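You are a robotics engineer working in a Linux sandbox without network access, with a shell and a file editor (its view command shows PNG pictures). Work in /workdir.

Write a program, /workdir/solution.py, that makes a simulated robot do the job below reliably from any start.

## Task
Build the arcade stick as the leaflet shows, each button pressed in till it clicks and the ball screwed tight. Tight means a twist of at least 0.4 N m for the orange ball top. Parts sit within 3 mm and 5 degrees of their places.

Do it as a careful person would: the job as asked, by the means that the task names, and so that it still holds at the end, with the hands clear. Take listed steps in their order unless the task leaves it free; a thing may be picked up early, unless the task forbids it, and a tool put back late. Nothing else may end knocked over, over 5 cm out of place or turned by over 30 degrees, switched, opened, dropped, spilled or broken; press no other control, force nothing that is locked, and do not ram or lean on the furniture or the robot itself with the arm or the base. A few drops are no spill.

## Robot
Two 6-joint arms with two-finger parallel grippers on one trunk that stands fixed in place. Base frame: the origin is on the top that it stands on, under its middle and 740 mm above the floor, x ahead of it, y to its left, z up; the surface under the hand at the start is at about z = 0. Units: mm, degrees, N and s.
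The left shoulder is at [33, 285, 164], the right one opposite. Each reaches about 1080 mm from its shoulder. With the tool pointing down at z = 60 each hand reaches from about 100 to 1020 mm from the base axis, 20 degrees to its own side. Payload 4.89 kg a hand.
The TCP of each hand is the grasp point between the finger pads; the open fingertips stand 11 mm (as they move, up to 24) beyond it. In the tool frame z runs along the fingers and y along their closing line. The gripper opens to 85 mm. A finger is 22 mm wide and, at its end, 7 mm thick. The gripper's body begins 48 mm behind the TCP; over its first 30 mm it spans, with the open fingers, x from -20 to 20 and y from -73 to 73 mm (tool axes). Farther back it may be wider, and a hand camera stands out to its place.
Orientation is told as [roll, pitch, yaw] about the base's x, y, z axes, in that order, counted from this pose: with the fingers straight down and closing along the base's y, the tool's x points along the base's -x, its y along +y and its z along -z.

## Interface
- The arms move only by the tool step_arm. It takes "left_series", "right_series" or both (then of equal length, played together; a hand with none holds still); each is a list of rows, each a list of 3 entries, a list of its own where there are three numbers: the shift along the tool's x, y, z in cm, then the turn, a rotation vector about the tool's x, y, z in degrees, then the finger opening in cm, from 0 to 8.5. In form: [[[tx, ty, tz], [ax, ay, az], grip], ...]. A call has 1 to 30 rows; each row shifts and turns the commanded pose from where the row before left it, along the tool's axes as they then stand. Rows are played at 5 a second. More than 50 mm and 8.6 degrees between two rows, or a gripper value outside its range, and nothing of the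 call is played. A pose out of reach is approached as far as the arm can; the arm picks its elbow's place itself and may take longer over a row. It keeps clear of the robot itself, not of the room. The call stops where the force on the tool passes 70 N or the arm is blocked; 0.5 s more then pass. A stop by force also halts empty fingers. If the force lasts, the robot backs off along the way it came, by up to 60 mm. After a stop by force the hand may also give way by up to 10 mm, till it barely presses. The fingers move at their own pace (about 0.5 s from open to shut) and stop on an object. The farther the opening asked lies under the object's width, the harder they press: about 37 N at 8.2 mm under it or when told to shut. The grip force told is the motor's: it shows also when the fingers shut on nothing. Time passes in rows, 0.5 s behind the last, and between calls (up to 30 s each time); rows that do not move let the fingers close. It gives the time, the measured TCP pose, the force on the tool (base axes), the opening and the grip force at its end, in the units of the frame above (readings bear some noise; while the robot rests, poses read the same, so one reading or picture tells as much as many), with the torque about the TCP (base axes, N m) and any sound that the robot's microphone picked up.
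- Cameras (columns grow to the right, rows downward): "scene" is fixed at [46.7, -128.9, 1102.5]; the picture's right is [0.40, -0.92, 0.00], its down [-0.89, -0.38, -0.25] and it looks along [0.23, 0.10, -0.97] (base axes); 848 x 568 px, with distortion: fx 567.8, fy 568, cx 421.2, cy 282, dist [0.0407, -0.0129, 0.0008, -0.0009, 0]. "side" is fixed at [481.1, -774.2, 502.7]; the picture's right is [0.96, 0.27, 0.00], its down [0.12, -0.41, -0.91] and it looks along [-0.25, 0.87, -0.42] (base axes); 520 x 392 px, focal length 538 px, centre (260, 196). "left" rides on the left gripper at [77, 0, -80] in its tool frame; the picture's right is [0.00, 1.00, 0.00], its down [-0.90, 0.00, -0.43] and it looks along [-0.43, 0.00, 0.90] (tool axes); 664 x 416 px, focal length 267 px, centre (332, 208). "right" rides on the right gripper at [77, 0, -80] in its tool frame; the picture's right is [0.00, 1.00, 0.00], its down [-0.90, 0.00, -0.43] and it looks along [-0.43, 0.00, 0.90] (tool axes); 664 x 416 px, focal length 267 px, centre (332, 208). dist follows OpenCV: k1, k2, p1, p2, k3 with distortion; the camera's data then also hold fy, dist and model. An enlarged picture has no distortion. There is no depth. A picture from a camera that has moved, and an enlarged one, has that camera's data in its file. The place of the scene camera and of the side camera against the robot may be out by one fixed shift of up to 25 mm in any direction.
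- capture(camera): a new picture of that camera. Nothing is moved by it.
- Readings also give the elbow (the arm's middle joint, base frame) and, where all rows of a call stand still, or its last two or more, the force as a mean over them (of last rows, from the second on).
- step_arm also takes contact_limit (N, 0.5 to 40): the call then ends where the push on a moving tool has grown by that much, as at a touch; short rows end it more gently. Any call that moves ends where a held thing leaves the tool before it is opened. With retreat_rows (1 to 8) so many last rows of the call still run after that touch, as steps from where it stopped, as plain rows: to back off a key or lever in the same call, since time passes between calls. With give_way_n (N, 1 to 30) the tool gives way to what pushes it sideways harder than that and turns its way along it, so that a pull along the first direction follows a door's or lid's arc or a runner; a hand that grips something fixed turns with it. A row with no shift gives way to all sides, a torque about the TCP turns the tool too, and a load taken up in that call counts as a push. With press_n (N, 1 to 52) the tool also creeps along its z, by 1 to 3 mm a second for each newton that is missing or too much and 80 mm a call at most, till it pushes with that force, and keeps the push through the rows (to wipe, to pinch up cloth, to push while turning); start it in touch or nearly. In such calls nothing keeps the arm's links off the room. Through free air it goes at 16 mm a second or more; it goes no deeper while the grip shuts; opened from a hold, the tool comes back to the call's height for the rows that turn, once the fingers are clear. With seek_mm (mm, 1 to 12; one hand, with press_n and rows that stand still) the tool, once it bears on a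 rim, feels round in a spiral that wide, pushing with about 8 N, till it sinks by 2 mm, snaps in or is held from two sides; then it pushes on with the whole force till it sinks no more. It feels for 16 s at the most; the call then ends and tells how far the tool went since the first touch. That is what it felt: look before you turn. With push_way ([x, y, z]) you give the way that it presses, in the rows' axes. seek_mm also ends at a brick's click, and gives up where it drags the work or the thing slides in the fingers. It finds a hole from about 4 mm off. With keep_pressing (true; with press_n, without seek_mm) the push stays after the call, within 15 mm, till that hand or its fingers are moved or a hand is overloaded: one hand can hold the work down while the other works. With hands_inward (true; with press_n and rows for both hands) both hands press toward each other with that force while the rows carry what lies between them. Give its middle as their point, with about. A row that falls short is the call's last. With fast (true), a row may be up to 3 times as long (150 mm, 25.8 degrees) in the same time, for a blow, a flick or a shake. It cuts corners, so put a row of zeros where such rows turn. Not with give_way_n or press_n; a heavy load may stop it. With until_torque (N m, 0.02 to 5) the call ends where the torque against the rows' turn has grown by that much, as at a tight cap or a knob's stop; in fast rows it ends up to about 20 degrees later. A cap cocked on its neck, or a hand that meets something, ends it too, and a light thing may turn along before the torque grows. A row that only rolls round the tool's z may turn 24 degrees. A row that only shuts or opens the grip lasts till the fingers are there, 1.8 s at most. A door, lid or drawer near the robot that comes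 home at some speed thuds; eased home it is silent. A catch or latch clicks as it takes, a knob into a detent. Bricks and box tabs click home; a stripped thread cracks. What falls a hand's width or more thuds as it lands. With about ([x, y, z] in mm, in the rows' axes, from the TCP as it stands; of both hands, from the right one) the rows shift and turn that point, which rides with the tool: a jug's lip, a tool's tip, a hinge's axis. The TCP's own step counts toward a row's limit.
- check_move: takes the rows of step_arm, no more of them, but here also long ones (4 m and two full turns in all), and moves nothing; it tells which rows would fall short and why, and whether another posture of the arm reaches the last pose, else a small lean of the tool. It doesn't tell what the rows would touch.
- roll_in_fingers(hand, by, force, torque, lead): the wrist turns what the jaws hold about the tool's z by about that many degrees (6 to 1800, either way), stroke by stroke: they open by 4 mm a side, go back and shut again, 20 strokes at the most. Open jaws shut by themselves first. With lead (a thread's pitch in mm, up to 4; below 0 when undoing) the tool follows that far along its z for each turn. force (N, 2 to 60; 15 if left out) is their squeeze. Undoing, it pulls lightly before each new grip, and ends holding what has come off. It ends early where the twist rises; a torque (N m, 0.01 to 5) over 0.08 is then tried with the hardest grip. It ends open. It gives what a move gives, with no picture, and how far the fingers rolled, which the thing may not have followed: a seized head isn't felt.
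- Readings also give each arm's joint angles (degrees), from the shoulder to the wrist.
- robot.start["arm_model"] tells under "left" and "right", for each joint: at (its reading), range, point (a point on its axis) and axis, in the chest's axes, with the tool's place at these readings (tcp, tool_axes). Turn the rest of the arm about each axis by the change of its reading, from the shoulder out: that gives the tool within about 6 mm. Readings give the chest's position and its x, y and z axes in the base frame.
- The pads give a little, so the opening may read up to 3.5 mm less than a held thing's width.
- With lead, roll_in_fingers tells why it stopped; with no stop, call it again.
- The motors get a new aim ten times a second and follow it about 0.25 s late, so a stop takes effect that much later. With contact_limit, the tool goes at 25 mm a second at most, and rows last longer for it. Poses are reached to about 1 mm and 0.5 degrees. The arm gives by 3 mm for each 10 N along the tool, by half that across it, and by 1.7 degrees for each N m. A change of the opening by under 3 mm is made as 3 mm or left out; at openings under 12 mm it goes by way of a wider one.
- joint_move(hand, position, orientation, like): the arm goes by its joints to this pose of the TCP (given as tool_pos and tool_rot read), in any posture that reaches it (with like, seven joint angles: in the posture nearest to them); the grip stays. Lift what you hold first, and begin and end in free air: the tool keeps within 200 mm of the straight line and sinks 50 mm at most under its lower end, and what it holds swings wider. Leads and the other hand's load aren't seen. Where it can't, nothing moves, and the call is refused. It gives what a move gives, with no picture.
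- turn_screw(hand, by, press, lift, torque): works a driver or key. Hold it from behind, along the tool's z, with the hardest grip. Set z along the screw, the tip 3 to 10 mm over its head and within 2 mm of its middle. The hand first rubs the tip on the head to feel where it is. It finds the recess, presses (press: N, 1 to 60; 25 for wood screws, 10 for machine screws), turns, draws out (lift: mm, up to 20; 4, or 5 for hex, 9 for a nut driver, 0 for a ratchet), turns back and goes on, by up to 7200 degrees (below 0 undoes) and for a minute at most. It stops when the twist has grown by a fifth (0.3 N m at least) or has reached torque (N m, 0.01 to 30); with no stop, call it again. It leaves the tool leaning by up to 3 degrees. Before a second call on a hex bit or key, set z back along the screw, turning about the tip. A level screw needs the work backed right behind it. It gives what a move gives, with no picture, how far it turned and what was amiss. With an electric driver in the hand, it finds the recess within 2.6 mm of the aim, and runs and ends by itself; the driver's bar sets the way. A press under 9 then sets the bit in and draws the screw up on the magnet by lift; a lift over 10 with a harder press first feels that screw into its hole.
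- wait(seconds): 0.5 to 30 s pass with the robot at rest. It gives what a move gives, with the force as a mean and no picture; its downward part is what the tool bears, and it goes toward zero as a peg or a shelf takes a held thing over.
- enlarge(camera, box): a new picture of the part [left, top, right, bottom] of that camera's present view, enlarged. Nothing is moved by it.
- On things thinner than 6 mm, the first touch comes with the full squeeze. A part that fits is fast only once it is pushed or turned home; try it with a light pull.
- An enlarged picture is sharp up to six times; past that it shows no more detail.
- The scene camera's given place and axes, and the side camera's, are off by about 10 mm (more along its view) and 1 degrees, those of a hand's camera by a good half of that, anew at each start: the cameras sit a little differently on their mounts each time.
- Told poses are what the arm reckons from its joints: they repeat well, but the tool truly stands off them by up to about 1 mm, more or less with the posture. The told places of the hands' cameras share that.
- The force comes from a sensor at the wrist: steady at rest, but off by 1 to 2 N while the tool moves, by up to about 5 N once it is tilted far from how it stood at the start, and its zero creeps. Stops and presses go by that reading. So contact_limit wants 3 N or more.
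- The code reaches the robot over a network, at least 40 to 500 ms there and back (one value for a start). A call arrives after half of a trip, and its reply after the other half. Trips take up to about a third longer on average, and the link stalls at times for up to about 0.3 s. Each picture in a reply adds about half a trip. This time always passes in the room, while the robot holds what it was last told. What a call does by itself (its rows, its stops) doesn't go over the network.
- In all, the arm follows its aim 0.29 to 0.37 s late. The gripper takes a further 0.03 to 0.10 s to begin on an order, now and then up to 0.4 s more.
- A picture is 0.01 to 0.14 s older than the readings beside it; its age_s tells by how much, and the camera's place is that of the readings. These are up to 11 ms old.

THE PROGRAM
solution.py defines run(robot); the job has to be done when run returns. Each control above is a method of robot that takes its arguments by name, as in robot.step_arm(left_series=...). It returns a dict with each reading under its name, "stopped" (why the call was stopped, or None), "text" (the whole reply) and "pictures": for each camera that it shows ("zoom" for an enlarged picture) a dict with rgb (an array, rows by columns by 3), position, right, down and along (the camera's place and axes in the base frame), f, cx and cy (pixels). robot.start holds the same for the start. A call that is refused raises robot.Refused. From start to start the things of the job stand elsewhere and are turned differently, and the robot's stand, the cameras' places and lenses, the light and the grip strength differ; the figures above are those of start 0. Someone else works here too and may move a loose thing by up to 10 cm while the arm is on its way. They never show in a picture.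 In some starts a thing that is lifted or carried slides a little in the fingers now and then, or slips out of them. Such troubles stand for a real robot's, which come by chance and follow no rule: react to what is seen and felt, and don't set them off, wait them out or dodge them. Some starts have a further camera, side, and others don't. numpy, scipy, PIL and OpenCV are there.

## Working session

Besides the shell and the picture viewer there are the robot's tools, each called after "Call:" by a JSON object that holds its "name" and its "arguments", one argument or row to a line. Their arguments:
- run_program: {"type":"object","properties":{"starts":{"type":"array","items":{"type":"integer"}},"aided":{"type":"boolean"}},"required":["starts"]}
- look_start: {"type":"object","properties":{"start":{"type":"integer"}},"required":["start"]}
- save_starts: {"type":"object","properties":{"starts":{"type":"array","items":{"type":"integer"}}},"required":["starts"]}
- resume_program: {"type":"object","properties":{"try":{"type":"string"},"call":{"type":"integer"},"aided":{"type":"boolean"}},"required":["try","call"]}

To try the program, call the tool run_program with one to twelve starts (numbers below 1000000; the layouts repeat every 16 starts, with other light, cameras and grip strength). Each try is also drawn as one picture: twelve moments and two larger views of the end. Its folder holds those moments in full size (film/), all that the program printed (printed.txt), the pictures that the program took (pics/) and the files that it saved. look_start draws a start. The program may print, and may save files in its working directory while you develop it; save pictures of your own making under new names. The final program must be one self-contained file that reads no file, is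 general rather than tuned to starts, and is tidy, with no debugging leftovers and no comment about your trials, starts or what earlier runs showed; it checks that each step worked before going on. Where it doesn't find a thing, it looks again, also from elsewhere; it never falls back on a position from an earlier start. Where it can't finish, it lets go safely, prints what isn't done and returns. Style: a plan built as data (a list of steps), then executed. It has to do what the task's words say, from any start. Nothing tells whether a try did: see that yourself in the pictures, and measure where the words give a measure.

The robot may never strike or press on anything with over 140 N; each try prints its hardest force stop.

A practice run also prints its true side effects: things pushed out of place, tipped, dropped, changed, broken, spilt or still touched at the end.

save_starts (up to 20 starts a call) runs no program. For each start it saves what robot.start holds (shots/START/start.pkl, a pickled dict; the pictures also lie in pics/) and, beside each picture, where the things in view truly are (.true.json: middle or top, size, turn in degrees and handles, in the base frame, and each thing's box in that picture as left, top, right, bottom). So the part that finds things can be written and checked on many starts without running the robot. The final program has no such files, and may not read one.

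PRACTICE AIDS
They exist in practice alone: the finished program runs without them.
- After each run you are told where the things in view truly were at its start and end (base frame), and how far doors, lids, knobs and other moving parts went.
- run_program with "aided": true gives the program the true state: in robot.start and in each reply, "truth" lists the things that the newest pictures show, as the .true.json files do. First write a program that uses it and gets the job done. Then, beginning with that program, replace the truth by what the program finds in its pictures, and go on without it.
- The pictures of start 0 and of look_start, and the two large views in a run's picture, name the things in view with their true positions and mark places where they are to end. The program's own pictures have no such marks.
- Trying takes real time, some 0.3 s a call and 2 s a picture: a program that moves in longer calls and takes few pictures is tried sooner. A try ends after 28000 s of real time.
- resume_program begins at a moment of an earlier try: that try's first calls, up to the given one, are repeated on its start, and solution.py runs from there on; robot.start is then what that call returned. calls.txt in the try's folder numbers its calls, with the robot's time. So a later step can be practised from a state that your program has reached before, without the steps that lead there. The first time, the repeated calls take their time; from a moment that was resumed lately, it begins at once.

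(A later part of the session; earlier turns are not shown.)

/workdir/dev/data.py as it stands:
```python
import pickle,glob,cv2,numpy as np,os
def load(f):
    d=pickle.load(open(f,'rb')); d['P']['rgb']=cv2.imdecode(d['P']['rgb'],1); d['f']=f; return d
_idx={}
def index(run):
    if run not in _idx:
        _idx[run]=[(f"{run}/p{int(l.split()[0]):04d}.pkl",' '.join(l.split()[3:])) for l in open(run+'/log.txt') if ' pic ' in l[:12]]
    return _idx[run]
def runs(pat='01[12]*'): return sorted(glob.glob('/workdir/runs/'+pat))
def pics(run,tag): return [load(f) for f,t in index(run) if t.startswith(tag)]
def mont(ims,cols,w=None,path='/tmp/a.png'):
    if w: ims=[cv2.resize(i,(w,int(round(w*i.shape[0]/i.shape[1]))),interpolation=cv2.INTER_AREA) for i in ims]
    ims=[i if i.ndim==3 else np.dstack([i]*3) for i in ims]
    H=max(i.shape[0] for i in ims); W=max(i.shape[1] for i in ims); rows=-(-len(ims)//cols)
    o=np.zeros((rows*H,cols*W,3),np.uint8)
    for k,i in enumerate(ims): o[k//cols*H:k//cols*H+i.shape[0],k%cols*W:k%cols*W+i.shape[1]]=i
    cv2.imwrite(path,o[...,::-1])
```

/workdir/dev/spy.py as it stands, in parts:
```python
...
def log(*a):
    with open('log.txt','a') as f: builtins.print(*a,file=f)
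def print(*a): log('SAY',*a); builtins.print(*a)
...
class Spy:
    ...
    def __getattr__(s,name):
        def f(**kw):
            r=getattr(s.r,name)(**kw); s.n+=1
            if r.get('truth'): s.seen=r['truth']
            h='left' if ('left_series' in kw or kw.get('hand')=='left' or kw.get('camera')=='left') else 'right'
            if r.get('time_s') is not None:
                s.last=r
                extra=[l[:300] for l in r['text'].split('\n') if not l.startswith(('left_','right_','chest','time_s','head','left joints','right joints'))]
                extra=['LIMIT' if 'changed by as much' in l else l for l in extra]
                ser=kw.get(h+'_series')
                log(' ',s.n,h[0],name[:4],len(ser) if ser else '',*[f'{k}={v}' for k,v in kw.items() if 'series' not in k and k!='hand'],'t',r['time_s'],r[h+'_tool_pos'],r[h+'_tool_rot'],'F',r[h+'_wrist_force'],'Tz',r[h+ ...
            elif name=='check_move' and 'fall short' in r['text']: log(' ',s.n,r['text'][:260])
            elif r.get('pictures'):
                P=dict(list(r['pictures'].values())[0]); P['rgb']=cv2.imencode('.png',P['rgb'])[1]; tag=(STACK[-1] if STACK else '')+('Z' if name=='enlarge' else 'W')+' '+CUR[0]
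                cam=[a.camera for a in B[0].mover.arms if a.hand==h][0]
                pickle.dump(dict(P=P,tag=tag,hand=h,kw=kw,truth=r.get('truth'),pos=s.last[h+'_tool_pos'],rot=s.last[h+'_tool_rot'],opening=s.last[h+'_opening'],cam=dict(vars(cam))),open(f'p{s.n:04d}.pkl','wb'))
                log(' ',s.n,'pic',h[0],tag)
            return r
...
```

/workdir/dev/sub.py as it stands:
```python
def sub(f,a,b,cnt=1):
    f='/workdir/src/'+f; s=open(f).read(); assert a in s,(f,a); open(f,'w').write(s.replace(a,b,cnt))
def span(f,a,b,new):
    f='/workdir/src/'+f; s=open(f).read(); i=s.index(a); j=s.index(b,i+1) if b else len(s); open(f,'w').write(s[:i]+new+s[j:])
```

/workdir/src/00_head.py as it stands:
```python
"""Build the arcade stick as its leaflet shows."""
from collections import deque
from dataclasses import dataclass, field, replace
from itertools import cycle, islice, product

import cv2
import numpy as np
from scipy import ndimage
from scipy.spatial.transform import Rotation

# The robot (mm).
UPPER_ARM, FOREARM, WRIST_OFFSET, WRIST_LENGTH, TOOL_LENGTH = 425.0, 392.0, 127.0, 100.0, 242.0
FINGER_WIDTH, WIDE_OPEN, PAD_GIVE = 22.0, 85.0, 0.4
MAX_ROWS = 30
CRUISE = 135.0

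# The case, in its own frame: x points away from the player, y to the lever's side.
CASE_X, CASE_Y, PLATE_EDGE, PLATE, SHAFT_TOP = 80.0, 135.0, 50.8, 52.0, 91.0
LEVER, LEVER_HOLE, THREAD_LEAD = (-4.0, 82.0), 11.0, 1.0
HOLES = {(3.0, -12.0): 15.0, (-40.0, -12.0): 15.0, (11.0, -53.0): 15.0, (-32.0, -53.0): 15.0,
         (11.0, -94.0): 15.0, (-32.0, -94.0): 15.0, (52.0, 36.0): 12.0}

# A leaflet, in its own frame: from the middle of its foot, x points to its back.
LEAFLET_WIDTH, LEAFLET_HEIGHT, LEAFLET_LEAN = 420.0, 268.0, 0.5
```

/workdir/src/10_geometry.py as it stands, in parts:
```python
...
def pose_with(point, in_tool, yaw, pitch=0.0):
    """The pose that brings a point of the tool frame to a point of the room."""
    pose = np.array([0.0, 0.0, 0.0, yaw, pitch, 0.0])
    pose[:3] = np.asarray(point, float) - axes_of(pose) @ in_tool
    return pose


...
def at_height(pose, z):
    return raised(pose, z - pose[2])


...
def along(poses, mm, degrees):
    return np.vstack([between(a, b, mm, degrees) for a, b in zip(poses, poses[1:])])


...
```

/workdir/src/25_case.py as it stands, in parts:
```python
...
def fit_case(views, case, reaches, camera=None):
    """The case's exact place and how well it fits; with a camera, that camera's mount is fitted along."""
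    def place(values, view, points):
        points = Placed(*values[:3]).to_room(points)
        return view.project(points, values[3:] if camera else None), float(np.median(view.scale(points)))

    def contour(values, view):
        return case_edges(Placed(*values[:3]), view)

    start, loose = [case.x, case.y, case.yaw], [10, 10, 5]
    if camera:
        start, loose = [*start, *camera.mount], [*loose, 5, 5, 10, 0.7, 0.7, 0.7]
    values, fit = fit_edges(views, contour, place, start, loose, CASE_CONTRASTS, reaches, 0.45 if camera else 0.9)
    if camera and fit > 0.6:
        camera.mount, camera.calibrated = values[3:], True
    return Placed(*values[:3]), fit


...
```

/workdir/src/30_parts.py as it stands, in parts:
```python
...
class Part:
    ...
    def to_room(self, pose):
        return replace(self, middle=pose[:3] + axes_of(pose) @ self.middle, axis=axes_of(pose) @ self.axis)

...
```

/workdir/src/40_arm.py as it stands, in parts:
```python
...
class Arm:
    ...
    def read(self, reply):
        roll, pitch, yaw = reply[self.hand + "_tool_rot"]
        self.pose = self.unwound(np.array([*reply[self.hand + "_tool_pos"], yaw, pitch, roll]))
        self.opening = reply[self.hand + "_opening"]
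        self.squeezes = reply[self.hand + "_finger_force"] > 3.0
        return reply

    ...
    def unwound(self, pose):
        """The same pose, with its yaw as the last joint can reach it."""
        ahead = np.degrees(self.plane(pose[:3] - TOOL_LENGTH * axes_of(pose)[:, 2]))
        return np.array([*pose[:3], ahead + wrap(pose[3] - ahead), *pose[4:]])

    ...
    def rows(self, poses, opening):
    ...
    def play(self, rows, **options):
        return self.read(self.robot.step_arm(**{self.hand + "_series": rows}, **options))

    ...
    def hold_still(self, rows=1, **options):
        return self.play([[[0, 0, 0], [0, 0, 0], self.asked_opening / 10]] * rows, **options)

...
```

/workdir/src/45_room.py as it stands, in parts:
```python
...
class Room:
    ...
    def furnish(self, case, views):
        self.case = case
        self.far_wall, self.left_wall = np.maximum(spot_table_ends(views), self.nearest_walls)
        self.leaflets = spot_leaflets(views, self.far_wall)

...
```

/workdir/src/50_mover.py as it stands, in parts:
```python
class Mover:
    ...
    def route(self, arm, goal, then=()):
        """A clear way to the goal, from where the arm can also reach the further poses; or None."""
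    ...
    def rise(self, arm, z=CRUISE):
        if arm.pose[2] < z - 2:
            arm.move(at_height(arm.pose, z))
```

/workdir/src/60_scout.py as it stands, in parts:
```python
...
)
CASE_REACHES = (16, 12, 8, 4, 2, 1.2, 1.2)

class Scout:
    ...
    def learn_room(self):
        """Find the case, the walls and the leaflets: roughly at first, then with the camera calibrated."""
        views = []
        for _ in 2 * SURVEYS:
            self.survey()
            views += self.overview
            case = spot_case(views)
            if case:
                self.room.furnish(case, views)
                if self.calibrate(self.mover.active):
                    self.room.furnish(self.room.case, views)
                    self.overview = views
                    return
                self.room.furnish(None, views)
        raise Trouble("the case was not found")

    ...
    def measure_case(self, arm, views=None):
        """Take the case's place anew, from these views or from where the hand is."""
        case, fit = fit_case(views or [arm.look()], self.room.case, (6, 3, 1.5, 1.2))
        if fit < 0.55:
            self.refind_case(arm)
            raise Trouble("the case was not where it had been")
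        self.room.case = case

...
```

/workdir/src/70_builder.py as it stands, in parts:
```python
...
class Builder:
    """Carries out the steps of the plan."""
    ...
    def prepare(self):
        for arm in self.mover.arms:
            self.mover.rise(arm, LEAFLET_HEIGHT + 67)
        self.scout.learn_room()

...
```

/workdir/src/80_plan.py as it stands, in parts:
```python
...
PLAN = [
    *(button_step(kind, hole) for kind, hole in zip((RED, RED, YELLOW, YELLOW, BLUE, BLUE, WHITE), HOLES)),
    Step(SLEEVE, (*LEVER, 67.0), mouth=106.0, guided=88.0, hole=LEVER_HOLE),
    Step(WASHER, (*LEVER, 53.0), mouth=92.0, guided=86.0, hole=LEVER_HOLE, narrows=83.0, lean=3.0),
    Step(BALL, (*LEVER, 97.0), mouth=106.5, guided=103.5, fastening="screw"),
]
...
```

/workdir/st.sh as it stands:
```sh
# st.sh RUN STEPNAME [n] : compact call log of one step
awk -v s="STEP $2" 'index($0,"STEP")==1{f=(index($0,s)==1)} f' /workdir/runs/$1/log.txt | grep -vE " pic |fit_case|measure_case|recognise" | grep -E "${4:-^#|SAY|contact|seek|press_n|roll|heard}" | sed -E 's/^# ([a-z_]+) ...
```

```bash
cd /workdir && cat dev/exp_flat.py; cat runs/020_start12/printed.txt runs/021_start12/printed.txt runs/022_start12/printed.txt | cut -c1-150; grep -n -B8 -A6 "no clear way" runs/016_start1/log.txt | cut -c1-150 | head -30
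```

```text
def _run(robot):
    b=Builder(robot); b.prepare(); CUR[0]='washer'
    def tr():
        t=[x for x in robot.seen if 'washer' in x['name']]
        return (t[0]['centre'],t[0]['tilt']) if t else None
    arm=b.handler.fetch(WASHER); b.handler.put_down(arm,0)
    part=b.scout.find(WASHER)
    def at(yaw,pitch,back):
        # the pad's lowest corner, drawn in by back, at the washer's middle
        p=arm.unwound(pose_with(part.middle,(-11,0,22-back),yaw,pitch)); return raised(p,-tip_height(p,38))
    for pre,back,to,pitch,opt in EXP:
        arm.grip(pre)
        for g,yaw in sorted(((b.mover.gaps(arm,[raised(at(y,pitch,back),8),raised(at(y,pitch,back),140)]).min(),y) for y in range(-180,180,15)),reverse=True)[:8]:
            if g>-3 and b.mover.try_go(arm,raised(at(yaw,pitch,back),140),then=[at(yaw,pitch,back)]): break
        else: print('no way',pitch,g); continue
        arm.move(raised(at(yaw,pitch,back),25),contact_limit=5)
        part=part.fitted([arm.look(part.middle)],(8,5,3,1.5,1),shift=(8,8,.01)); pose=at(yaw,pitch,back)
        arm.move(raised(pose,8)); arm.move(raised(pose,-6),mm=4,contact_limit=4); z0=arm.pose[2]-pose[2]
        t0=robot.last['time_s']; r=arm.grip(to,**opt); z2=arm.pose[2]; sq=arm.squeezes; op=arm.opening
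        arm.move(raised(arm.pose,25),mm=10); arm.look(); arm.look(part.middle+10*UP,30)
        print('X',pre,back,to,pitch,opt,'yaw',yaw,'z %.1f %.1f'%(z0,z2-pose[2]),'Fz',r['right_wrist_force'][2],op,sq,'lifted',arm.opening,tr())
        if arm.squeezes and arm.opening>30: arm.move(at_height(arm.pose,z2+1.5),mm=8,contact_limit=4)
        arm.grip(52); arm.move(at_height(arm.pose,140))
X 43 0 34 0 {} z 22.5 22.5 25.0 dt 1.3 Fz 6.3 34.4 False lifted 34.4 ([481.0, 331.0, 1.0], 0)
X 43 0.8 34 0 {} z 22.5 23.1 24.9 dt 5.8 Fz 4.3 34.4 False lifted 34.4 ([481.0, 331.0, 1.0], 0)
X 43 1.4 34 0 {} z 22.5 23.3 25.1 dt 1.2 Fz 3.5 34.4 False lifted 34.4 ([481.0, 331.0, 1.0], 0)
X 46 0 34 0 {'press_n': 3} z 21.9 21.9 25.6 dt 2.1 Fz 4.5 30.0 False lifted 34.0 ([481.0, 333.0, 1.0], 0)
X 46 0 34 0 {'press_n': 10} z 22.1 22.1 24.9 dt 1.4 Fz 9.0 34.4 False lifted 34.0 ([481.0, 333.0, 1.0], 0)
X 43 0.5 0 0 {} z 22.3 22.3 26.2 dt 1.3 Fz 6.3 0.0 True lifted 0.0 ([482.0, 326.0, 1.0], 0)
X 43 0.5 30 0 {} z 22.6 22.6 25.9 dt 1.2 Fz 6.1 29.6 False lifted 29.6 ([482.0, 326.0, 1.0], 0)
X 43 0.5 34 20 {} z 25.0 25.0 25.8 dt 1.2 Fz 1.3 33.6 False lifted 33.6 ([481.0, 326.0, 1.0], 0)
X 40.5 0 37 0 {} z 22.9 22.9 24.3 dt 1.6 Fz 4.1 37.2 False lifted 37.2 ([480.0, 343.0, 1.0], 0)
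X 40.5 0.7 37.3 0 {} z 22.9 23.7 24.2 dt 1.0 Fz 1.9 37.2 False lifted 37.2 ([480.0, 343.0, 1.0], 0)
X 40 -1 36.5 0 {} z 22.9 22.9 24.5 dt 1.6 Fz 6.4 36.3 False lifted 36.3 ([480.0, 344.0, 1.0], 0)
X 41 -3 36.5 0 {} z 22.9 22.8 25.2 dt 1.2 Fz 9.9 34.9 False lifted 37.6 ([480.0, 344.0, 1.0], 0)
X 41 -6 36 0 {} z 22.7 22.6 25.3 dt 1.8 Fz 15.6 33.6 True lifted 36.3 ([480.0, 344.0, 1.0], 0)
X 41 0 37 0 {'press_n': 5} z 22.8 22.8 23.6 dt 1.3 Fz 4.4 37.6 False lifted 37.6 ([480.0, 344.0, 1.0], 0)
X 41 0 36 0 {'press_n': 25} z 22.7 22.7 24.4 dt 2.0 Fz 3.4 36.8 False lifted 36.3 ([480.0, 343.0, 1.0], 0)
X 41 -1 36.5 3 {} z 24.2 24.1 24.5 dt 1.2 Fz 3.7 36.3 False lifted 36.3 ([480.0, 345.0, 1.0], 0)
X 41 1.5 37 0 {} z 22.8 23.8 24.1 dt 1.2 Fz 0.3 37.6 False lifted 37.6 ([480.0, 345.0, 1.0], 0)
X 44 2 34 45 {} yaw 165 z -0.3 0.7 Fz 6.3 34.4 False lifted 34.4 ([469.0, 251.0, 1.0], 0)
X 44 3 34 60 {} yaw 165 z -0.1 0.7 Fz 7.7 34.4 False lifted 34.4 ([469.0, 251.0, 1.0], 0)
no way 70 -1000.0
no way 70 -1000.0
no way 75 -1000.0
377-  323 l step 11 t 458.2 [356.5, 202.2, 137.9] [-0.1, 0.1, -74.9] F [0.3, -0.5, 0.7] Tz 0.01 op 85.2 0.0
378-  324 pic l inspectW white button
379-  325 pic l inspectZ white button
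380-  327 l step 12 t 463.2 [335.7, 176.1, 136.7] [0.1, -0.1, -0.1] F [1.0, -1.6, 0.9] Tz 0.03 op 85.2 0.0
381-  328 pic l inspectW white button
382-  329 pic l inspectZ white button
383-# recognise  -> <white button [362.1 174.1  15.2] ax[  0   0 100] fit0.98> 
384-# inspect white button [363.4 174.8  18. ] -> <white button [362.1 174.1  15.2] ax[  0   0 100] fit0.98> 
385:SAY white button: the left arm has no clear way
386-  330 l step 1 t 468.0 [335.8, 176.1, 155.8] [0.1, -0.2, -0.2] F [0.7, 0.1, 0.5] Tz 0.01 op 85.2 0.2
387-  332 l step 7 t 470.9 [320.9, 23.3, 164.2] [0.1, -0.1, -0.2] F [1.0, -0.6, 0.4] Tz 0.03 op 85.2 0.0
388-  333 pic l at_seatW white button
389-  334 pic l at_seatZ white button
390-  336 l step 12 t 475.9 [343.1, 49.2, 164.0] [-0.3, -0.2, -74.7] F [0.3, -0.5, 0.6] Tz 0.02 op 85.2 0.1
391-  337 pic l at_seatW white button
```

```bash
cd /workdir && python3 - <<'E'
exec(open('dev/sub.py').read())
sub('60_scout.py','CASE_REACHES = (16, 12, 8, 4, 2, 1.2, 1.2)','CASE_REACHES = (36, 28, 20, 16, 12, 8, 4, 2, 1.2, 1.2)')
sub('25_case.py','if camera and fit > 0.6:','if camera and fit > 0.65:')
sub('60_scout.py','if fit < 0.55:\n            self.refind_case','if fit < 0.65:\n            self.refind_case')
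sub('60_scout.py','''                self.room.furnish(None, views)
''','''                self.mover.rise(self.mover.active, OVER_ALL)
                self.room.furnish(None, views)
''')
sub('00_head.py','CRUISE = 135.0','CRUISE, OVER_ALL = 135.0, 335.0  # heights at which the fingers clear the case, and the leaflets too')
sub('70_builder.py','self.mover.rise(arm, LEAFLET_HEIGHT + 67)','self.mover.rise(arm, OVER_ALL)')
E
cat > dev/exp_drop.py <<'E'

# forced drops in mid carry
_hover=Builder.hover; DROP={}
def hover(s,arm,seat,in_tool,z):
    key=tuple(seat)
    if arm.held and DROP.get(key) is not None:
        f=DROP.pop(key); case=s.room.case
        goal=at_height(arm.unwound(pose_with(case.to_room(seat),in_tool,case.yaw)),z); route=s.mover.route(arm,goal)
        if route:
            P=along([arm.pose,*route],35,8); n=int(round(f*len(P))); rows=arm.rows(P[:n+2],arm.asked_opening)[:28]
            for r in rows[n:]: r[2]=(arm.held.kind.width+8)/10
            if n>=len(P): rows.append([[0,0,0],[0,0,0],(arm.held.kind.width+8)/10])
            arm.play(rows); arm.hold_still(); log('SAY DROP',arm.held.kind.name,'%.2f'%f)
    return _hover(s,arm,seat,in_tool,z)
Builder.hover=hover
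_plain=_run
def _run(robot):
    rng=np.random.default_rng(int(abs(robot.start['right_tool_pos'][0]*10+robot.start['left_tool_pos'][1]*1000)))
    for i in [*rng.choice(7,2,replace=False),7,9]: DROP[tuple(PLAN[i].seat)]=rng.uniform(0.1,1.0)
    _plain(robot)
E
./build.sh dev/spy.py dev/exp_drop.py
```

```text
(no output)
```

Call:
{"name": "run_program", "arguments": {
  "starts": [108,32,33,34,35,41],
  "aided": true
}}

```text
start 108: the program ran to its end; ended at 1402 s after 968 calls; force stops 0; side effects: none; picture: runs/035_start108/film.png
truly, at the start (base frame, mm): lever sleeve middle [429.0, 183.0, 15.0], turned 86.0 degrees; dust washer middle [325.0, 316.0, 23.0], turned -94.0 degrees; small white button middle [161.0, 260.0, 15.0], turned 24.0 degrees; orange ball top middle [295.0, 437.0, 17.0], turned 65.0 degrees; red arcade button middle [7.0, -103.0, 15.0], turned -6.0 degrees; red arcade button middle [297.0, -193.0, 15.0], turned 77.0 degrees; yellow arcade button middle [248.0, -111.0, 15.0], turned 143.0 degrees; yellow arcade button middle [445.0, -15.0, 15.0], turned -22.0 degrees; blue arcade button middle [116.0, -184.0, 15.0], turned -154.0 degrees; blue arcade button middle [427.0, 123.0, 15.0], turned 27.0 degrees; arcade stick leaflet middle [595.0, 5.0, 133.0], turned -88.0 degrees; brass nut middle [375.0, -290.0, 6.0], turned -90.0 degrees; peg board middle [325.0, 316.0, 13.0], turned -94.0 degrees; keypad leaflet middle [604.0, -510.0, 133.0], turned -90.0 degrees; brass nut middle [375.0, -345.0, 6.0], turned -90.0 degrees; arcade stick case middle [300.0, 85.0, 46.0], turned -90.0 degrees
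truly, at the end (base frame, mm): lever sleeve middle [292.0, 166.0, 67.0], turned 61.0 degrees; dust washer middle [292.0, 166.0, 53.0], turned -46.0 degrees; small white button middle [349.0, 121.0, 45.0], turned 33.0 degrees; orange ball top middle [293.0, 166.0, 98.0], turned -3.0 degrees; red arcade button middle [258.0, 72.0, 45.0], turned -64.0 degrees; red arcade button middle [301.0, 73.0, 45.0], turned 79.0 degrees; yellow arcade button middle [267.0, 31.0, 45.0], turned -158.0 degrees; yellow arcade button middle [310.0, 32.0, 45.0], turned -12.0 degrees; blue arcade button middle [311.0, -9.0, 45.0], turned -151.0 degrees; blue arcade button middle [268.0, -10.0, 45.0], turned -156.0 degrees; arcade stick case middle [298.0, 84.0, 46.0], turned -89.0 degrees; peg board middle [325.0, 316.0, 13.0], turned -94.0 degrees; arcade stick leaflet middle [595.0, 5.0, 133.0], turned -88.0 degrees
yellow button: the yellow button slipped out of the fingers
blue button: the blue button slipped out of the fingers
sleeve: the sleeve slipped out of the fingers
sleeve: no sleeve was found
ball top: the ball top slipped out of the fingers
The arcade stick is built.

start 32: the program ran to its end; ended at 1970 s after 1693 calls; force stops 1, the hardest at 76 N; side effects: none; picture: runs/035_start32/film.png
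truly, at the start (base frame, mm): lever sleeve middle [427.0, 174.0, 15.0], turned 111.0 degrees; dust washer middle [297.0, 354.0, 23.0], turned -88.0 degrees; small white button middle [97.0, 116.0, 15.0], turned -126.0 degrees; orange ball top middle [233.0, 444.0, 17.0], turned -169.0 degrees; red arcade button middle [258.0, -115.0, 15.0], turned -64.0 degrees; red arcade button middle [267.0, -196.0, 15.0], turned -107.0 degrees; yellow arcade button middle [381.0, -230.0, 15.0], turned 19.0 degrees; yellow arcade button middle [197.0, -86.0, 15.0], turned 170.0 degrees; blue arcade button middle [425.0, -115.0, 15.0], turned -49.0 degrees; blue arcade button middle [86.0, -138.0, 15.0], turned -104.0 degrees; arcade stick leaflet middle [592.0, 25.0, 133.0], turned -84.0 degrees; brass nut middle [375.0, -290.0, 6.0], turned -90.0 degrees; brass nut middle [375.0, -345.0, 6.0], turned -90.0 degrees; key switch middle [292.0, -265.0, 13.0], turned -90.0 degrees; keypad leaflet middle [604.0, -510.0, 133.0], turned -90.0 degrees; key switch middle [292.0, -305.0, 13.0], turned -90.0 degrees
truly, at the end (base frame, mm): lever sleeve middle [315.0, 177.0, 58.0], turned 104.0 degrees; dust washer middle [297.0, 354.0, 23.0], turned -88.0 degrees; small white button middle [352.0, 121.0, 45.0], turned -125.0 degrees; orange ball top middle [233.0, 444.0, 17.0], turned -169.0 degrees; red arcade button middle [303.0, 73.0, 45.0], turned -63.0 degrees; red arcade button middle [260.0, 73.0, 45.0], turned -102.0 degrees; yellow arcade button middle [311.0, 32.0, 45.0], turned 17.0 degrees; yellow arcade button middle [268.0, 32.0, 45.0], turned 135.0 degrees; blue arcade button middle [268.0, -9.0, 45.0], turned -167.0 degrees; blue arcade button middle [311.0,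 -9.0, 45.0], turned -102.0 degrees; key switch middle [292.0, -345.0, 13.0], turned -90.0 degrees; key switch middle [248.0, -345.0, 13.0], turned -90.0 degrees; key switch middle [292.0, -305.0, 13.0], turned -90.0 degrees; key switch middle [248.0, -305.0, 13.0], turned -90.0 degrees; switch holder middle [270.0, -305.0, 6.0], turned -90.0 degrees; key switch middle [292.0, -265.0, 13.0], turned -90.0 degrees
yellow button: the yellow button slipped out of the fingers
blue button: the blue button slipped out of the fingers
blue button: the blue button did not go in
blue button: the blue button did not go in
blue button: the right arm was stopped on its way
blue button: the blue button slipped out of the fingers
sleeve: the sleeve slipped out of the fingers
sleeve: no sleeve was found
sleeve: no sleeve was found
sleeve: no sleeve was found
sleeve: no sleeve was found
sleeve: no sleeve was found
sleeve: no sleeve was found
sleeve: no sleeve was found
Stopped: gave up on the sleeve. Not done: sleeve, washer, ball top.

start 33: the program ran to its end; ended at 2143 s after 1559 calls; force stops 0; side effects: none; picture: runs/035_start33/film.png
truly, at the start (base frame, mm): lever sleeve middle [178.0, -98.0, 15.0], turned -130.0 degrees; dust washer middle [320.0, 263.0, 23.0], turned -83.0 degrees; small white button middle [363.0, 175.0, 15.0], turned 71.0 degrees; orange ball top middle [438.0, 77.0, 17.0], turned -98.0 degrees; red arcade button middle [157.0, 67.0, 15.0], turned -2.0 degrees; red arcade button middle [203.0, -190.0, 15.0], turned -99.0 degrees; yellow arcade button middle [391.0, -250.0, 15.0], turned -174.0 degrees; yellow arcade button middle [178.0, -342.0, 15.0], turned -36.0 degrees; blue arcade button middle [61.0, -171.0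, 15.0], turned -75.0 degrees; blue arcade button middle [273.0, -211.0, 15.0], turned 29.0 degrees; arcade stick leaflet middle [591.0, -57.0, 133.0], turned -87.0 degrees; brass nut middle [375.0, -390.0, 6.0], turned -90.0 degrees; brass nut middle [375.0, -445.0, 6.0], turned -90.0 degrees; peg board middle [320.0, 263.0, 13.0], turned -83.0 degrees; key switch middle [292.0, -365.0, 13.0], turned -90.0 degrees; key switch middle [292.0, -405.0, 13.0], turned -90.0 degrees
truly, at the end (base frame, mm): lever sleeve middle [254.0, 5.0, 58.0], turned 109.0 degrees; dust washer middle [320.0, 263.0, 23.0], turned -83.0 degrees; small white button middle [352.0, 20.0, 45.0], turned 119.0 degrees; orange ball top middle [438.0, 77.0, 17.0], turned -98.0 degrees; red arcade button middle [303.0, -28.0, 45.0], turned 11.0 degrees; red arcade button middle [260.0, -28.0, 45.0], turned -148.0 degrees; yellow arcade button middle [268.0, -69.0, 45.0], turned 155.0 degrees; yellow arcade button middle [311.0, -69.0, 45.0], turned 80.0 degrees; blue arcade button middle [268.0, -110.0, 45.0], turned -80.0 degrees; blue arcade button middle [311.0, -110.0, 45.0], turned 80.0 degrees; key switch middle [248.0, -366.0, 13.0], turned -90.0 degrees; key switch middle [292.0, -366.0, 13.0], turned -90.0 degrees; key switch middle [248.0, -406.0, 13.0], turned -90.0 degrees; key switch middle [292.0, -406.0, 13.0], turned -90.0 degrees; switch holder middle [270.0, -406.0, 6.0], turned -90.0 degrees; key switch middle [248.0, -446.0, 13.0], turned -90.0 degrees
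red button: the red button slipped out of the fingers
yellow button: the yellow button slipped out of the fingers
sleeve: the sleeve slipped out of the fingers
sleeve: no sleeve was found
sleeve: no sleeve was found
sleeve: no sleeve was found
sleeve: no sleeve was found
sleeve: no sleeve was found
sleeve: no sleeve was found
sleeve: no sleeve was found
Stopped: gave up on the sleeve. Not done: sleeve, washer, ball top.

start 34: the program ran to its end; ended at 773 s after 623 calls; force stops 0; side effects: none; picture: runs/035_start34/film.png
truly, at the start (base frame, mm): lever sleeve middle [429.0, 69.0, 15.0], turned -94.0 degrees; dust washer middle [304.0, 214.0, 23.0], turned -90.0 degrees; small white button middle [167.0, 201.0, 15.0], turned 2.0 degrees; orange ball top middle [373.0, 285.0, 17.0], turned 143.0 degrees; red arcade button middle [323.0, -272.0, 15.0], turned 40.0 degrees; red arcade button middle [398.0, -248.0, 15.0], turned -109.0 degrees; yellow arcade button middle [146.0, -159.0, 15.0], turned -79.0 degrees; yellow arcade button middle [425.0, 2.0, 15.0], turned -112.0 degrees; blue arcade button middle [101.0, -35.0, 15.0], turned 179.0 degrees; blue arcade button middle [141.0, 47.0, 15.0], turned -142.0 degrees; arcade stick leaflet middle [583.0, 111.0, 133.0], turned -93.0 degrees; brass nut middle [375.0, -390.0, 6.0], turned -90.0 degrees; keypad leaflet middle [604.0, -610.0, 133.0], turned -90.0 degrees; brass nut middle [375.0, -445.0, 6.0], turned -90.0 degrees; arcade stick case middle [300.0, -15.0, 46.0], turned -90.0 degrees; peg board middle [304.0, 214.0, 13.0], turned -90.0 degrees
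truly, at the end (base frame, mm): lever sleeve middle [331.0, 68.0, 67.0], turned -102.0 degrees; dust washer middle [304.0, 214.0, 23.0], turned -90.0 degrees; small white button middle [352.0, 21.0, 45.0], turned 8.0 degrees; orange ball top middle [373.0, 285.0, 17.0], turned 143.0 degrees; red arcade button middle [260.0, -27.0, 45.0], turned 36.0 degrees; red arcade button middle [303.0, -27.0, 45.0], turned -106.0 degrees; yellow arcade button middle [311.0, -68.0, 45.0], turned -79.0 degrees; yellow arcade button middle [268.0, -68.0, 45.0], turned -127.0 degrees; blue arcade button middle [268.0, -109.0, 45.0], turned 43.0 degrees; blue arcade button middle [311.0, -109.0, 45.0], turned -109.0 degrees; key switch middle [292.0, -445.0, 13.0], turned -90.0 degrees; key switch middle [248.0, -445.0, 13.0], turned -90.0 degrees; key switch middle [292.0, -405.0, 13.0], turned -90.0 degrees; key switch middle [248.0, -405.0, 13.0], turned -90.0 degrees; switch holder middle [270.0, -405.0, 6.0], turned -90.0 degrees; key switch middle [292.0, -365.0, 13.0], turned -90.0 degrees
yellow button: the yellow button slipped out of the fingers
yellow button: the yellow button did not go in
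white button: the white button slipped out of the fingers
sleeve: the sleeve slipped out of the fingers
sleeve: the left arm has no clear way
sleeve: the left arm has no clear way
sleeve: the left arm has no clear way
sleeve: the left arm has no clear way
sleeve: the left arm has no clear way
sleeve: the left arm has no clear way
sleeve: the left arm has no clear way
Stopped: gave up on the sleeve. Not done: sleeve, washer, ball top.

start 35: the program ran to its end; ended at 1325 s after 1225 calls; force stops 0; side effects: none; picture: runs/035_start35/film.png
truly, at the start (base frame, mm): lever sleeve middle [441.0, 184.0, 15.0], turned -16.0 degrees; dust washer middle [253.0, 250.0, 23.0], turned -89.0 degrees; small white button middle [332.0, 343.0, 15.0], turned -100.0 degrees; orange ball top middle [433.0, 52.0, 17.0], turned -131.0 degrees; red arcade button middle [164.0, 34.0, 15.0], turned -3.0 degrees; red arcade button middle [420.0, -22.0, 15.0], turned -85.0 degrees; yellow arcade button middle [418.0, -180.0, 15.0], turned 74.0 degrees; yellow arcade button middle [338.0, -290.0, 15.0], turned -94.0 degrees; blue arcade button middle [150.0, -261.0, 15.0], turned 42.0 degrees; blue arcade button middle [166.0, -81.0, 15.0], turned -35.0 degrees; arcade stick leaflet middle [579.0, 44.0, 133.0], turned -91.0 degrees; brass nut middle [375.0, -390.0, 6.0], turned -90.0 degrees; arcade stick case middle [300.0, -15.0, 46.0], turned -90.0 degrees; key switch middle [292.0, -365.0, 13.0], turned -90.0 degrees; brass nut middle [375.0, -445.0, 6.0], turned -90.0 degrees; key switch middle [292.0, -405.0, 13.0], turned -90.0 degrees
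truly, at the end (base frame, mm): lever sleeve middle [441.0, 184.0, 15.0], turned -16.0 degrees; dust washer middle [253.0, 250.0, 23.0], turned -89.0 degrees; small white button middle [332.0, 343.0, 15.0], turned -100.0 degrees; orange ball top middle [433.0, 52.0, 17.0], turned -131.0 degrees; red arcade button middle [260.0, -27.0, 45.0], turned 28.0 degrees; red arcade button middle [303.0, -27.0, 45.0], turned -82.0 degrees; yellow arcade button middle [311.0, -68.0, 45.0], turned 79.0 degrees; yellow arcade button middle [268.0, -68.0, 45.0], turned -96.0 degrees; blue arcade button middle [311.0, -109.0, 45.0], turned 38.0 degrees; blue arcade button middle [272.0, -109.0, 61.0], turned -145.0 degrees; arcade stick case middle [300.0, -15.0, 46.0], turned -90.0 degrees; key switch middle [248.0, -365.0, 13.0], turned -90.0 degrees; key switch middle [292.0, -365.0, 13.0], turned -90.0 degrees; arcade stick leaflet middle [579.0, 44.0, 133.0], turned -91.0 degrees; key switch middle [248.0, -405.0, 13.0], turned -90.0 degrees; key switch middle [292.0, -405.0, 13.0], turned -90.0 degrees
blue button: the blue button slipped out of the fingers
blue button: the blue button is no longer where it was
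blue button: the blue button is no longer where it was
blue button: no blue button was found
blue button: the blue button is no longer where it was
blue button: the blue button is no longer where it was
blue button: no blue button was found
blue button: the blue button is no longer where it was
blue button: no blue button was found
Stopped: gave up on the blue button. Not done: blue button, white button, sleeve, washer, ball top.

start 41: the program ran to its end; ended at 1682 s after 1562 calls; force stops 0; side effects: none; picture: runs/035_start41/film.png
truly, at the start (base frame, mm): lever sleeve middle [176.0, 192.0, 15.0], turned 138.0 degrees; dust washer middle [302.0, 264.0, 23.0], turned -62.0 degrees; small white button middle [375.0, 158.0, 15.0], turned 76.0 degrees; orange ball top middle [448.0, 238.0, 17.0], turned -108.0 degrees; red arcade button middle [165.0, -176.0, 15.0], turned 117.0 degrees; red arcade button middle [440.0, 103.0, 15.0], turned 174.0 degrees; yellow arcade button middle [251.0, -218.0, 15.0], turned -34.0 degrees; yellow arcade button middle [98.0, -250.0, 15.0], turned -153.0 degrees; blue arcade button middle [332.0, -208.0, 15.0], turned 54.0 degrees; blue arcade button middle [91.0, -29.0, 15.0], turned 103.0 degrees; arcade stick leaflet middle [576.0, -8.0, 133.0], turned -90.0 degrees; brass nut middle [375.0, -390.0, 6.0], turned -90.0 degrees; arcade stick case middle [300.0, -15.0, 46.0], turned -90.0 degrees; brass nut middle [375.0, -445.0, 6.0], turned -90.0 degrees; keypad leaflet middle [604.0, -610.0, 133.0], turned -90.0 degrees; key switch middle [292.0, -365.0, 13.0], turned -90.0 degrees
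truly, at the end (base frame, mm): lever sleeve middle [251.0, 114.0, 67.0], turned 129.0 degrees; dust washer middle [302.0, 264.0, 23.0], turned -62.0 degrees; small white button middle [352.0, 21.0, 45.0], turned 2.0 degrees; orange ball top middle [448.0, 238.0, 17.0], turned -108.0 degrees; red arcade button middle [260.0, -27.0, 45.0], turned 120.0 degrees; red arcade button middle [303.0, -27.0, 45.0], turned 162.0 degrees; yellow arcade button middle [311.0, -68.0, 45.0], turned 108.0 degrees; yellow arcade button middle [268.0, -68.0, 45.0], turned -154.0 degrees; blue arcade button middle [268.0, -109.0, 45.0], turned -56.0 degrees; blue arcade button middle [311.0, -109.0, 45.0], turned 102.0 degrees; keypad base middle [245.0, -610.0, 16.0], turned -90.0 degrees; circuit board middle [337.0, -610.0, 24.0], turned -90.0 degrees; board rest middle [375.0, -610.0, 7.0], turned -90.0 degrees; switch plate middle [413.0, -610.0, 17.0], turned -90.0 degrees; new cell middle [213.0, -945.0, 37.0], turned -90.0 degrees; cell stand middle [213.0, -945.0, 11.0], turned -90.0 degrees
yellow button: the yellow button slipped out of the fingers
yellow button: the yellow button is no longer where it was
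blue button: the blue button slipped out of the fingers
blue button: the blue button is no longer where it was
sleeve: the sleeve slipped out of the fingers
sleeve: no sleeve was found
sleeve: the sleeve is no longer where it was
sleeve: the sleeve is no longer where it was
sleeve: no sleeve was found
sleeve: no sleeve was found
sleeve: no sleeve was found
sleeve: no sleeve was found
Stopped: gave up on the sleeve. Not done: sleeve, washer, ball top.
```

```bash
cd /workdir; awk '/SAY DROP blue/{f=1} f' runs/035_start32/log.txt | grep -vE " pic |fit_case|measure_case|recognise|fit_hole|measure_hole" | awk '/SAY.*stopped on its way/{print; exit} {print}' | grep -E "^#|SAY|contact|press_n|stopped|heard" | sed -E 's/^# ([a-z_]+) .*-> (None )?/\1 /; s/ Tz [-0-9.]+//; s/contact_limit/cl/; s/, /,/g; s/ t [0-9.]+//' | cut -c1-200 | tail -52
```

```text
  340 r step 6 cl=4 [311.6,-7.2,104.1] [-0.8,-0.8,0.3] F [-1.4,-0.4,5.6] op 32.4 36.2 stops so far: 1,the hardest at 76 N LIMIT
  341 r step 3 press_n=5 seek_mm=2.5 [311.3,-8.9,102.8] [-0.6,-0.7,1.6] F [-0.5,-0.4,4.4] op 32.4 36.0 the right tool went since the first touch: [-0.7,-1.8,-1.1] stops so far: 1,the hardest at 76 N
check_hold <blue button [ 3.2 -0.7  8. ] ax[ 34   3 -94] fit0.93>
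check_hold <blue button [ 3.2 -0.7  7.9] ax[ 34   3 -94] fit0.98>
  348 r step 12 cl=5 [321.0,-164.5,39.9] [-0.1,19.9,0.0] F [-1.2,0.9,0.9] op 32.4 35.6 stops so far: 1,the hardest at 76 N
  349 r step 5 cl=3 [321.4,-164.2,26.0] [0.0,20.0,0.0] F [-0.9,1.2,1.0] op 32.4 36.4 stops so far: 1,the hardest at 76 N LIMIT
put_down 
SAY blue button: the blue button did not go in
at_seat 
inspect <blue button [ 315.4 -165.    15.6] ax[  0   0 100] fit0.77> 
  374 r step 2 cl=8 [315.5,-165.0,71.0] [0.3,0.0,-0.1] F [0.2,-0.2,0.4] op 46.8 0.0 stops so far: 1,the hardest at 76 N
approach <right yaw0 p0 turn0> 
  377 r step 4 cl=5 [314.4,-164.2,35.7] [-0.2,-0.2,0.4] F [0.0,-0.6,-0.2] op 46.8 0.0 stops so far: 1,the hardest at 76 N
pick <right yaw0 p0 turn0> <blue button [ 0.3  0.  20.5] ax[   0    0 -100] fit1.00>
check_hold <blue button [ 0.3 -0.5 20.7] ax[   0    0 -100] fit0.53>
check_hold <blue button [-2.6 -0.5 16.4] ax[ 51   1 -86] fit0.97>
check_hold <blue button [-4.2 -0.4 18.5] ax[ 53   1 -85] fit1.00>
  390 r step 11 cl=5 [230.9,-164.2,44.5] [0.2,30.6,0.0] F [-1.9,1.6,1.5] op 32.4 37.7 stops so far: 1,the hardest at 76 N
  391 r step 5 cl=3 [231.2,-165.2,36.0] [0.2,30.6,0.0] F [-0.7,1.9,2.2] op 32.4 38.3 stops so far: 1,the hardest at 76 N LIMIT
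put_down 
SAY blue button: the blue button did not go in
at_seat 
inspect <blue button [ 228.7 -165.5   15.6] ax[  0   0 100] fit0.74> 
  416 r step 2 cl=8 [228.3,-165.1,70.8] [0.2,-0.1,0.3] F [0.5,-0.5,0.5] op 47.2 0.1 stops so far: 1,the hardest at 76 N
approach <right yaw0 p0 turn0> 
  419 r step 4 cl=5 [228.7,-165.2,35.9] [0.2,-0.1,-0.2] F [0.0,-0.3,0.4] op 47.2 0.1 stops so far: 1,the hardest at 76 N
pick <right yaw0 p0 turn0> <blue button [ 0.3  0.  20.4] ax[   0    0 -100] fit1.00>
check_hold <blue button [ 0.3 -0.6 20.9] ax[   0    0 -100] fit0.72>
check_hold <blue button [ 0.3 -0.5 20.2] ax[   0    0 -100] fit0.62>
  431 r step 3 cl=4 [311.4,-8.6,79.4] [0.1,-0.2,-1.1] F [0.1,-0.4,0.6] op 32.4 37.8 stops so far: 1,the hardest at 76 N
insert 
  435 r step 6 cl=20 [310.7,-9.2,84.2] [0.0,0.1,-0.6] F [0.7,0.4,1.5] op 0.0 33.3 heard: snap stops so far: 1,the hardest at 76 N LIMIT
press True 
at_seat <blue button [ 11.2 -94.2  45.7] ax[  0   0 100] fit0.74> 
build 
inspect <blue button [346.5 -14.1  66.3] ax[   3    0 -100] fit0.87> 
  458 r step 1 cl=8 [319.8,0.8,104.8] [0.1,-40.2,-29.9] F [3.6,-0.4,0.5] op 47.2 0.0 stops so far: 1,the hardest at 76 N
approach <right yaw-30 p-40 turn105> 
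  461 r step 4 cl=5 [342.0,-11.3,77.5] [-0.1,-40.1,-29.9] F [2.9,-0.8,0.1] op 47.2 0.1 stops so far: 1,the hardest at 76 N
  463 r step 3 cl=4 [342.2,-11.3,90.4] [-0.1,-40.1,-29.9] F [3.1,-0.1,-0.7] op 32.8 42.1 stops so far: 1,the hardest at 76 N
pick <right yaw-30 p-40 turn105> <blue button [ 2.   0.  14.4] ax[62  2 78] fit0.73>
check_hold <blue button [ 2.5 -0.3 15. ] ax[74  1 67] fit1.00>
  468 r step 12 cl=5 [351.8,-177.7,36.1] [-0.5,65.3,-60.2] F [-1.7,3.5,2.4] op 32.8 41.9 stops so far: 1,the hardest at 76 N
  469 r step 5 cl=3 [351.9,-177.3,21.0] [-0.7,64.9,-60.7] F [-0.7,3.4,1.8] op 32.8 41.7 stops so far: 1,the hardest at 76 N LIMIT
put_down 
inspect <blue button [ 343.4 -163.2   15.8] ax[-49  86  16] fit0.67> 
  485 r step 3 cl=8 [333.6,-145.7,62.5] [0.2,-15.2,-60.8] F [1.3,-0.4,0.5] op 47.2 0.0 stops so far: 1,the hardest at 76 N
approach <right yaw300 p-15 turn80> 
  488 r step 4 cl=5 [338.6,-154.2,29.0] [-0.4,-15.2,-60.1] F [1.0,-0.2,0.3] op 47.2 0.2 stops so far: 1,the hardest at 76 N
pick <right yaw300 p-15 turn80> <blue button [-7.2  0.  15.8] ax[ 91   0 -41] fit0.99>
  492 r step 13 [336.3,-162.6,154.8] [0.1,17.3,-59.9] F [0.3,0.1,0.0] op 24.8 0.0 stops so far: 1,the hardest at 76 N stopped in row 6 (right hand): the held thing left the tool; the commanded pose is
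SAY blue button: the right arm was stopped on its way
```

```bash
cd /workdir && sed -i "s/'chest','time_s','head'/'chest','time_s','stops so far','head'/" dev/spy.py && grep -nE "^  3(1[89]|2[0-9]|3[0-9]) |^(#|SAY)" runs/035_start32/log.txt | awk -F: '$1>385 && $1<440' | grep -v " pic " | sed -E 's/ Tz [-0-9.]+//; s/stops so far.*N//' | cut -c1-230 | grep -vE "fit_case|measure_case" | head -34
cat > /tmp/t2.py <<'E'
exec(open('/workdir/dev/off.py').read())
r='/workdir/runs/035_start32'
I=[(f,t) for f,t in index(r) if 325<int(f[-8:-4])<392]
print([(f[-7:-4],t[:9]) for f,t in I if 'Z' in t])
mont([load(f)['P']['rgb'] for f,t in I if 'Z' in t][:16],4,w=420)
E
python3 /tmp/t2.py
```

```text
390:# check_hold right -> None <blue button [ 3.2 -0.7  8. ] ax[ 34   3 -94] fit0.93>
394:# check_hold right -> None <blue button [ 3.2 -0.7  7.9] ax[ 34   3 -94] fit0.98>
400:# put_down right 20.06 -> None 
401:SAY blue button: the blue button did not go in
412:# at_seat blue button(11.0, -94.0, 45.0) -> None 
419:# recognise  -> <blue button [ 315.4 -165.    15.6] ax[  0   0 100] fit0.77> 
420:# inspect blue button [ 315.7 -164.9   19.6] -> <blue button [ 315.4 -165.    15.6] ax[  0   0 100] fit0.77> 
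424:# approach <blue button [ 315.4 -165.    15.6] ax[  0   0 100] fit0.77> -> <right yaw0 p0 turn0> 
430:# pick <blue button [ 315.4 -165.    15.6] ax[  0   0 100] fit0.77> -> <right yaw0 p0 turn0> <blue button [ 0.3  0.  20.5] ax[   0    0 -100] fit1.00>
433:# check_hold right -> None <blue button [ 0.3 -0.5 20.7] ax[   0    0 -100] fit0.53>
439:# check_hold right -> None <blue button [-2.6 -0.5 16.4] ax[ 51   1 -86] fit0.97>
[('326', 'pickZ blu'), ('333', 'check_hol'), ('336', 'check_hol'), ('338', 'measure_h'), ('343', 'check_hol'), ('347', 'check_hol'), ('358', 'at_seatZ '), ('362', 'at_seatZ '), ('366', 'inspectZ '), ('370', 'inspectZ '), ('375', 'pickZ blu'), ('382', 'check_hol'), ('385', 'check_hol'), ('389', 'check_hol')]
```

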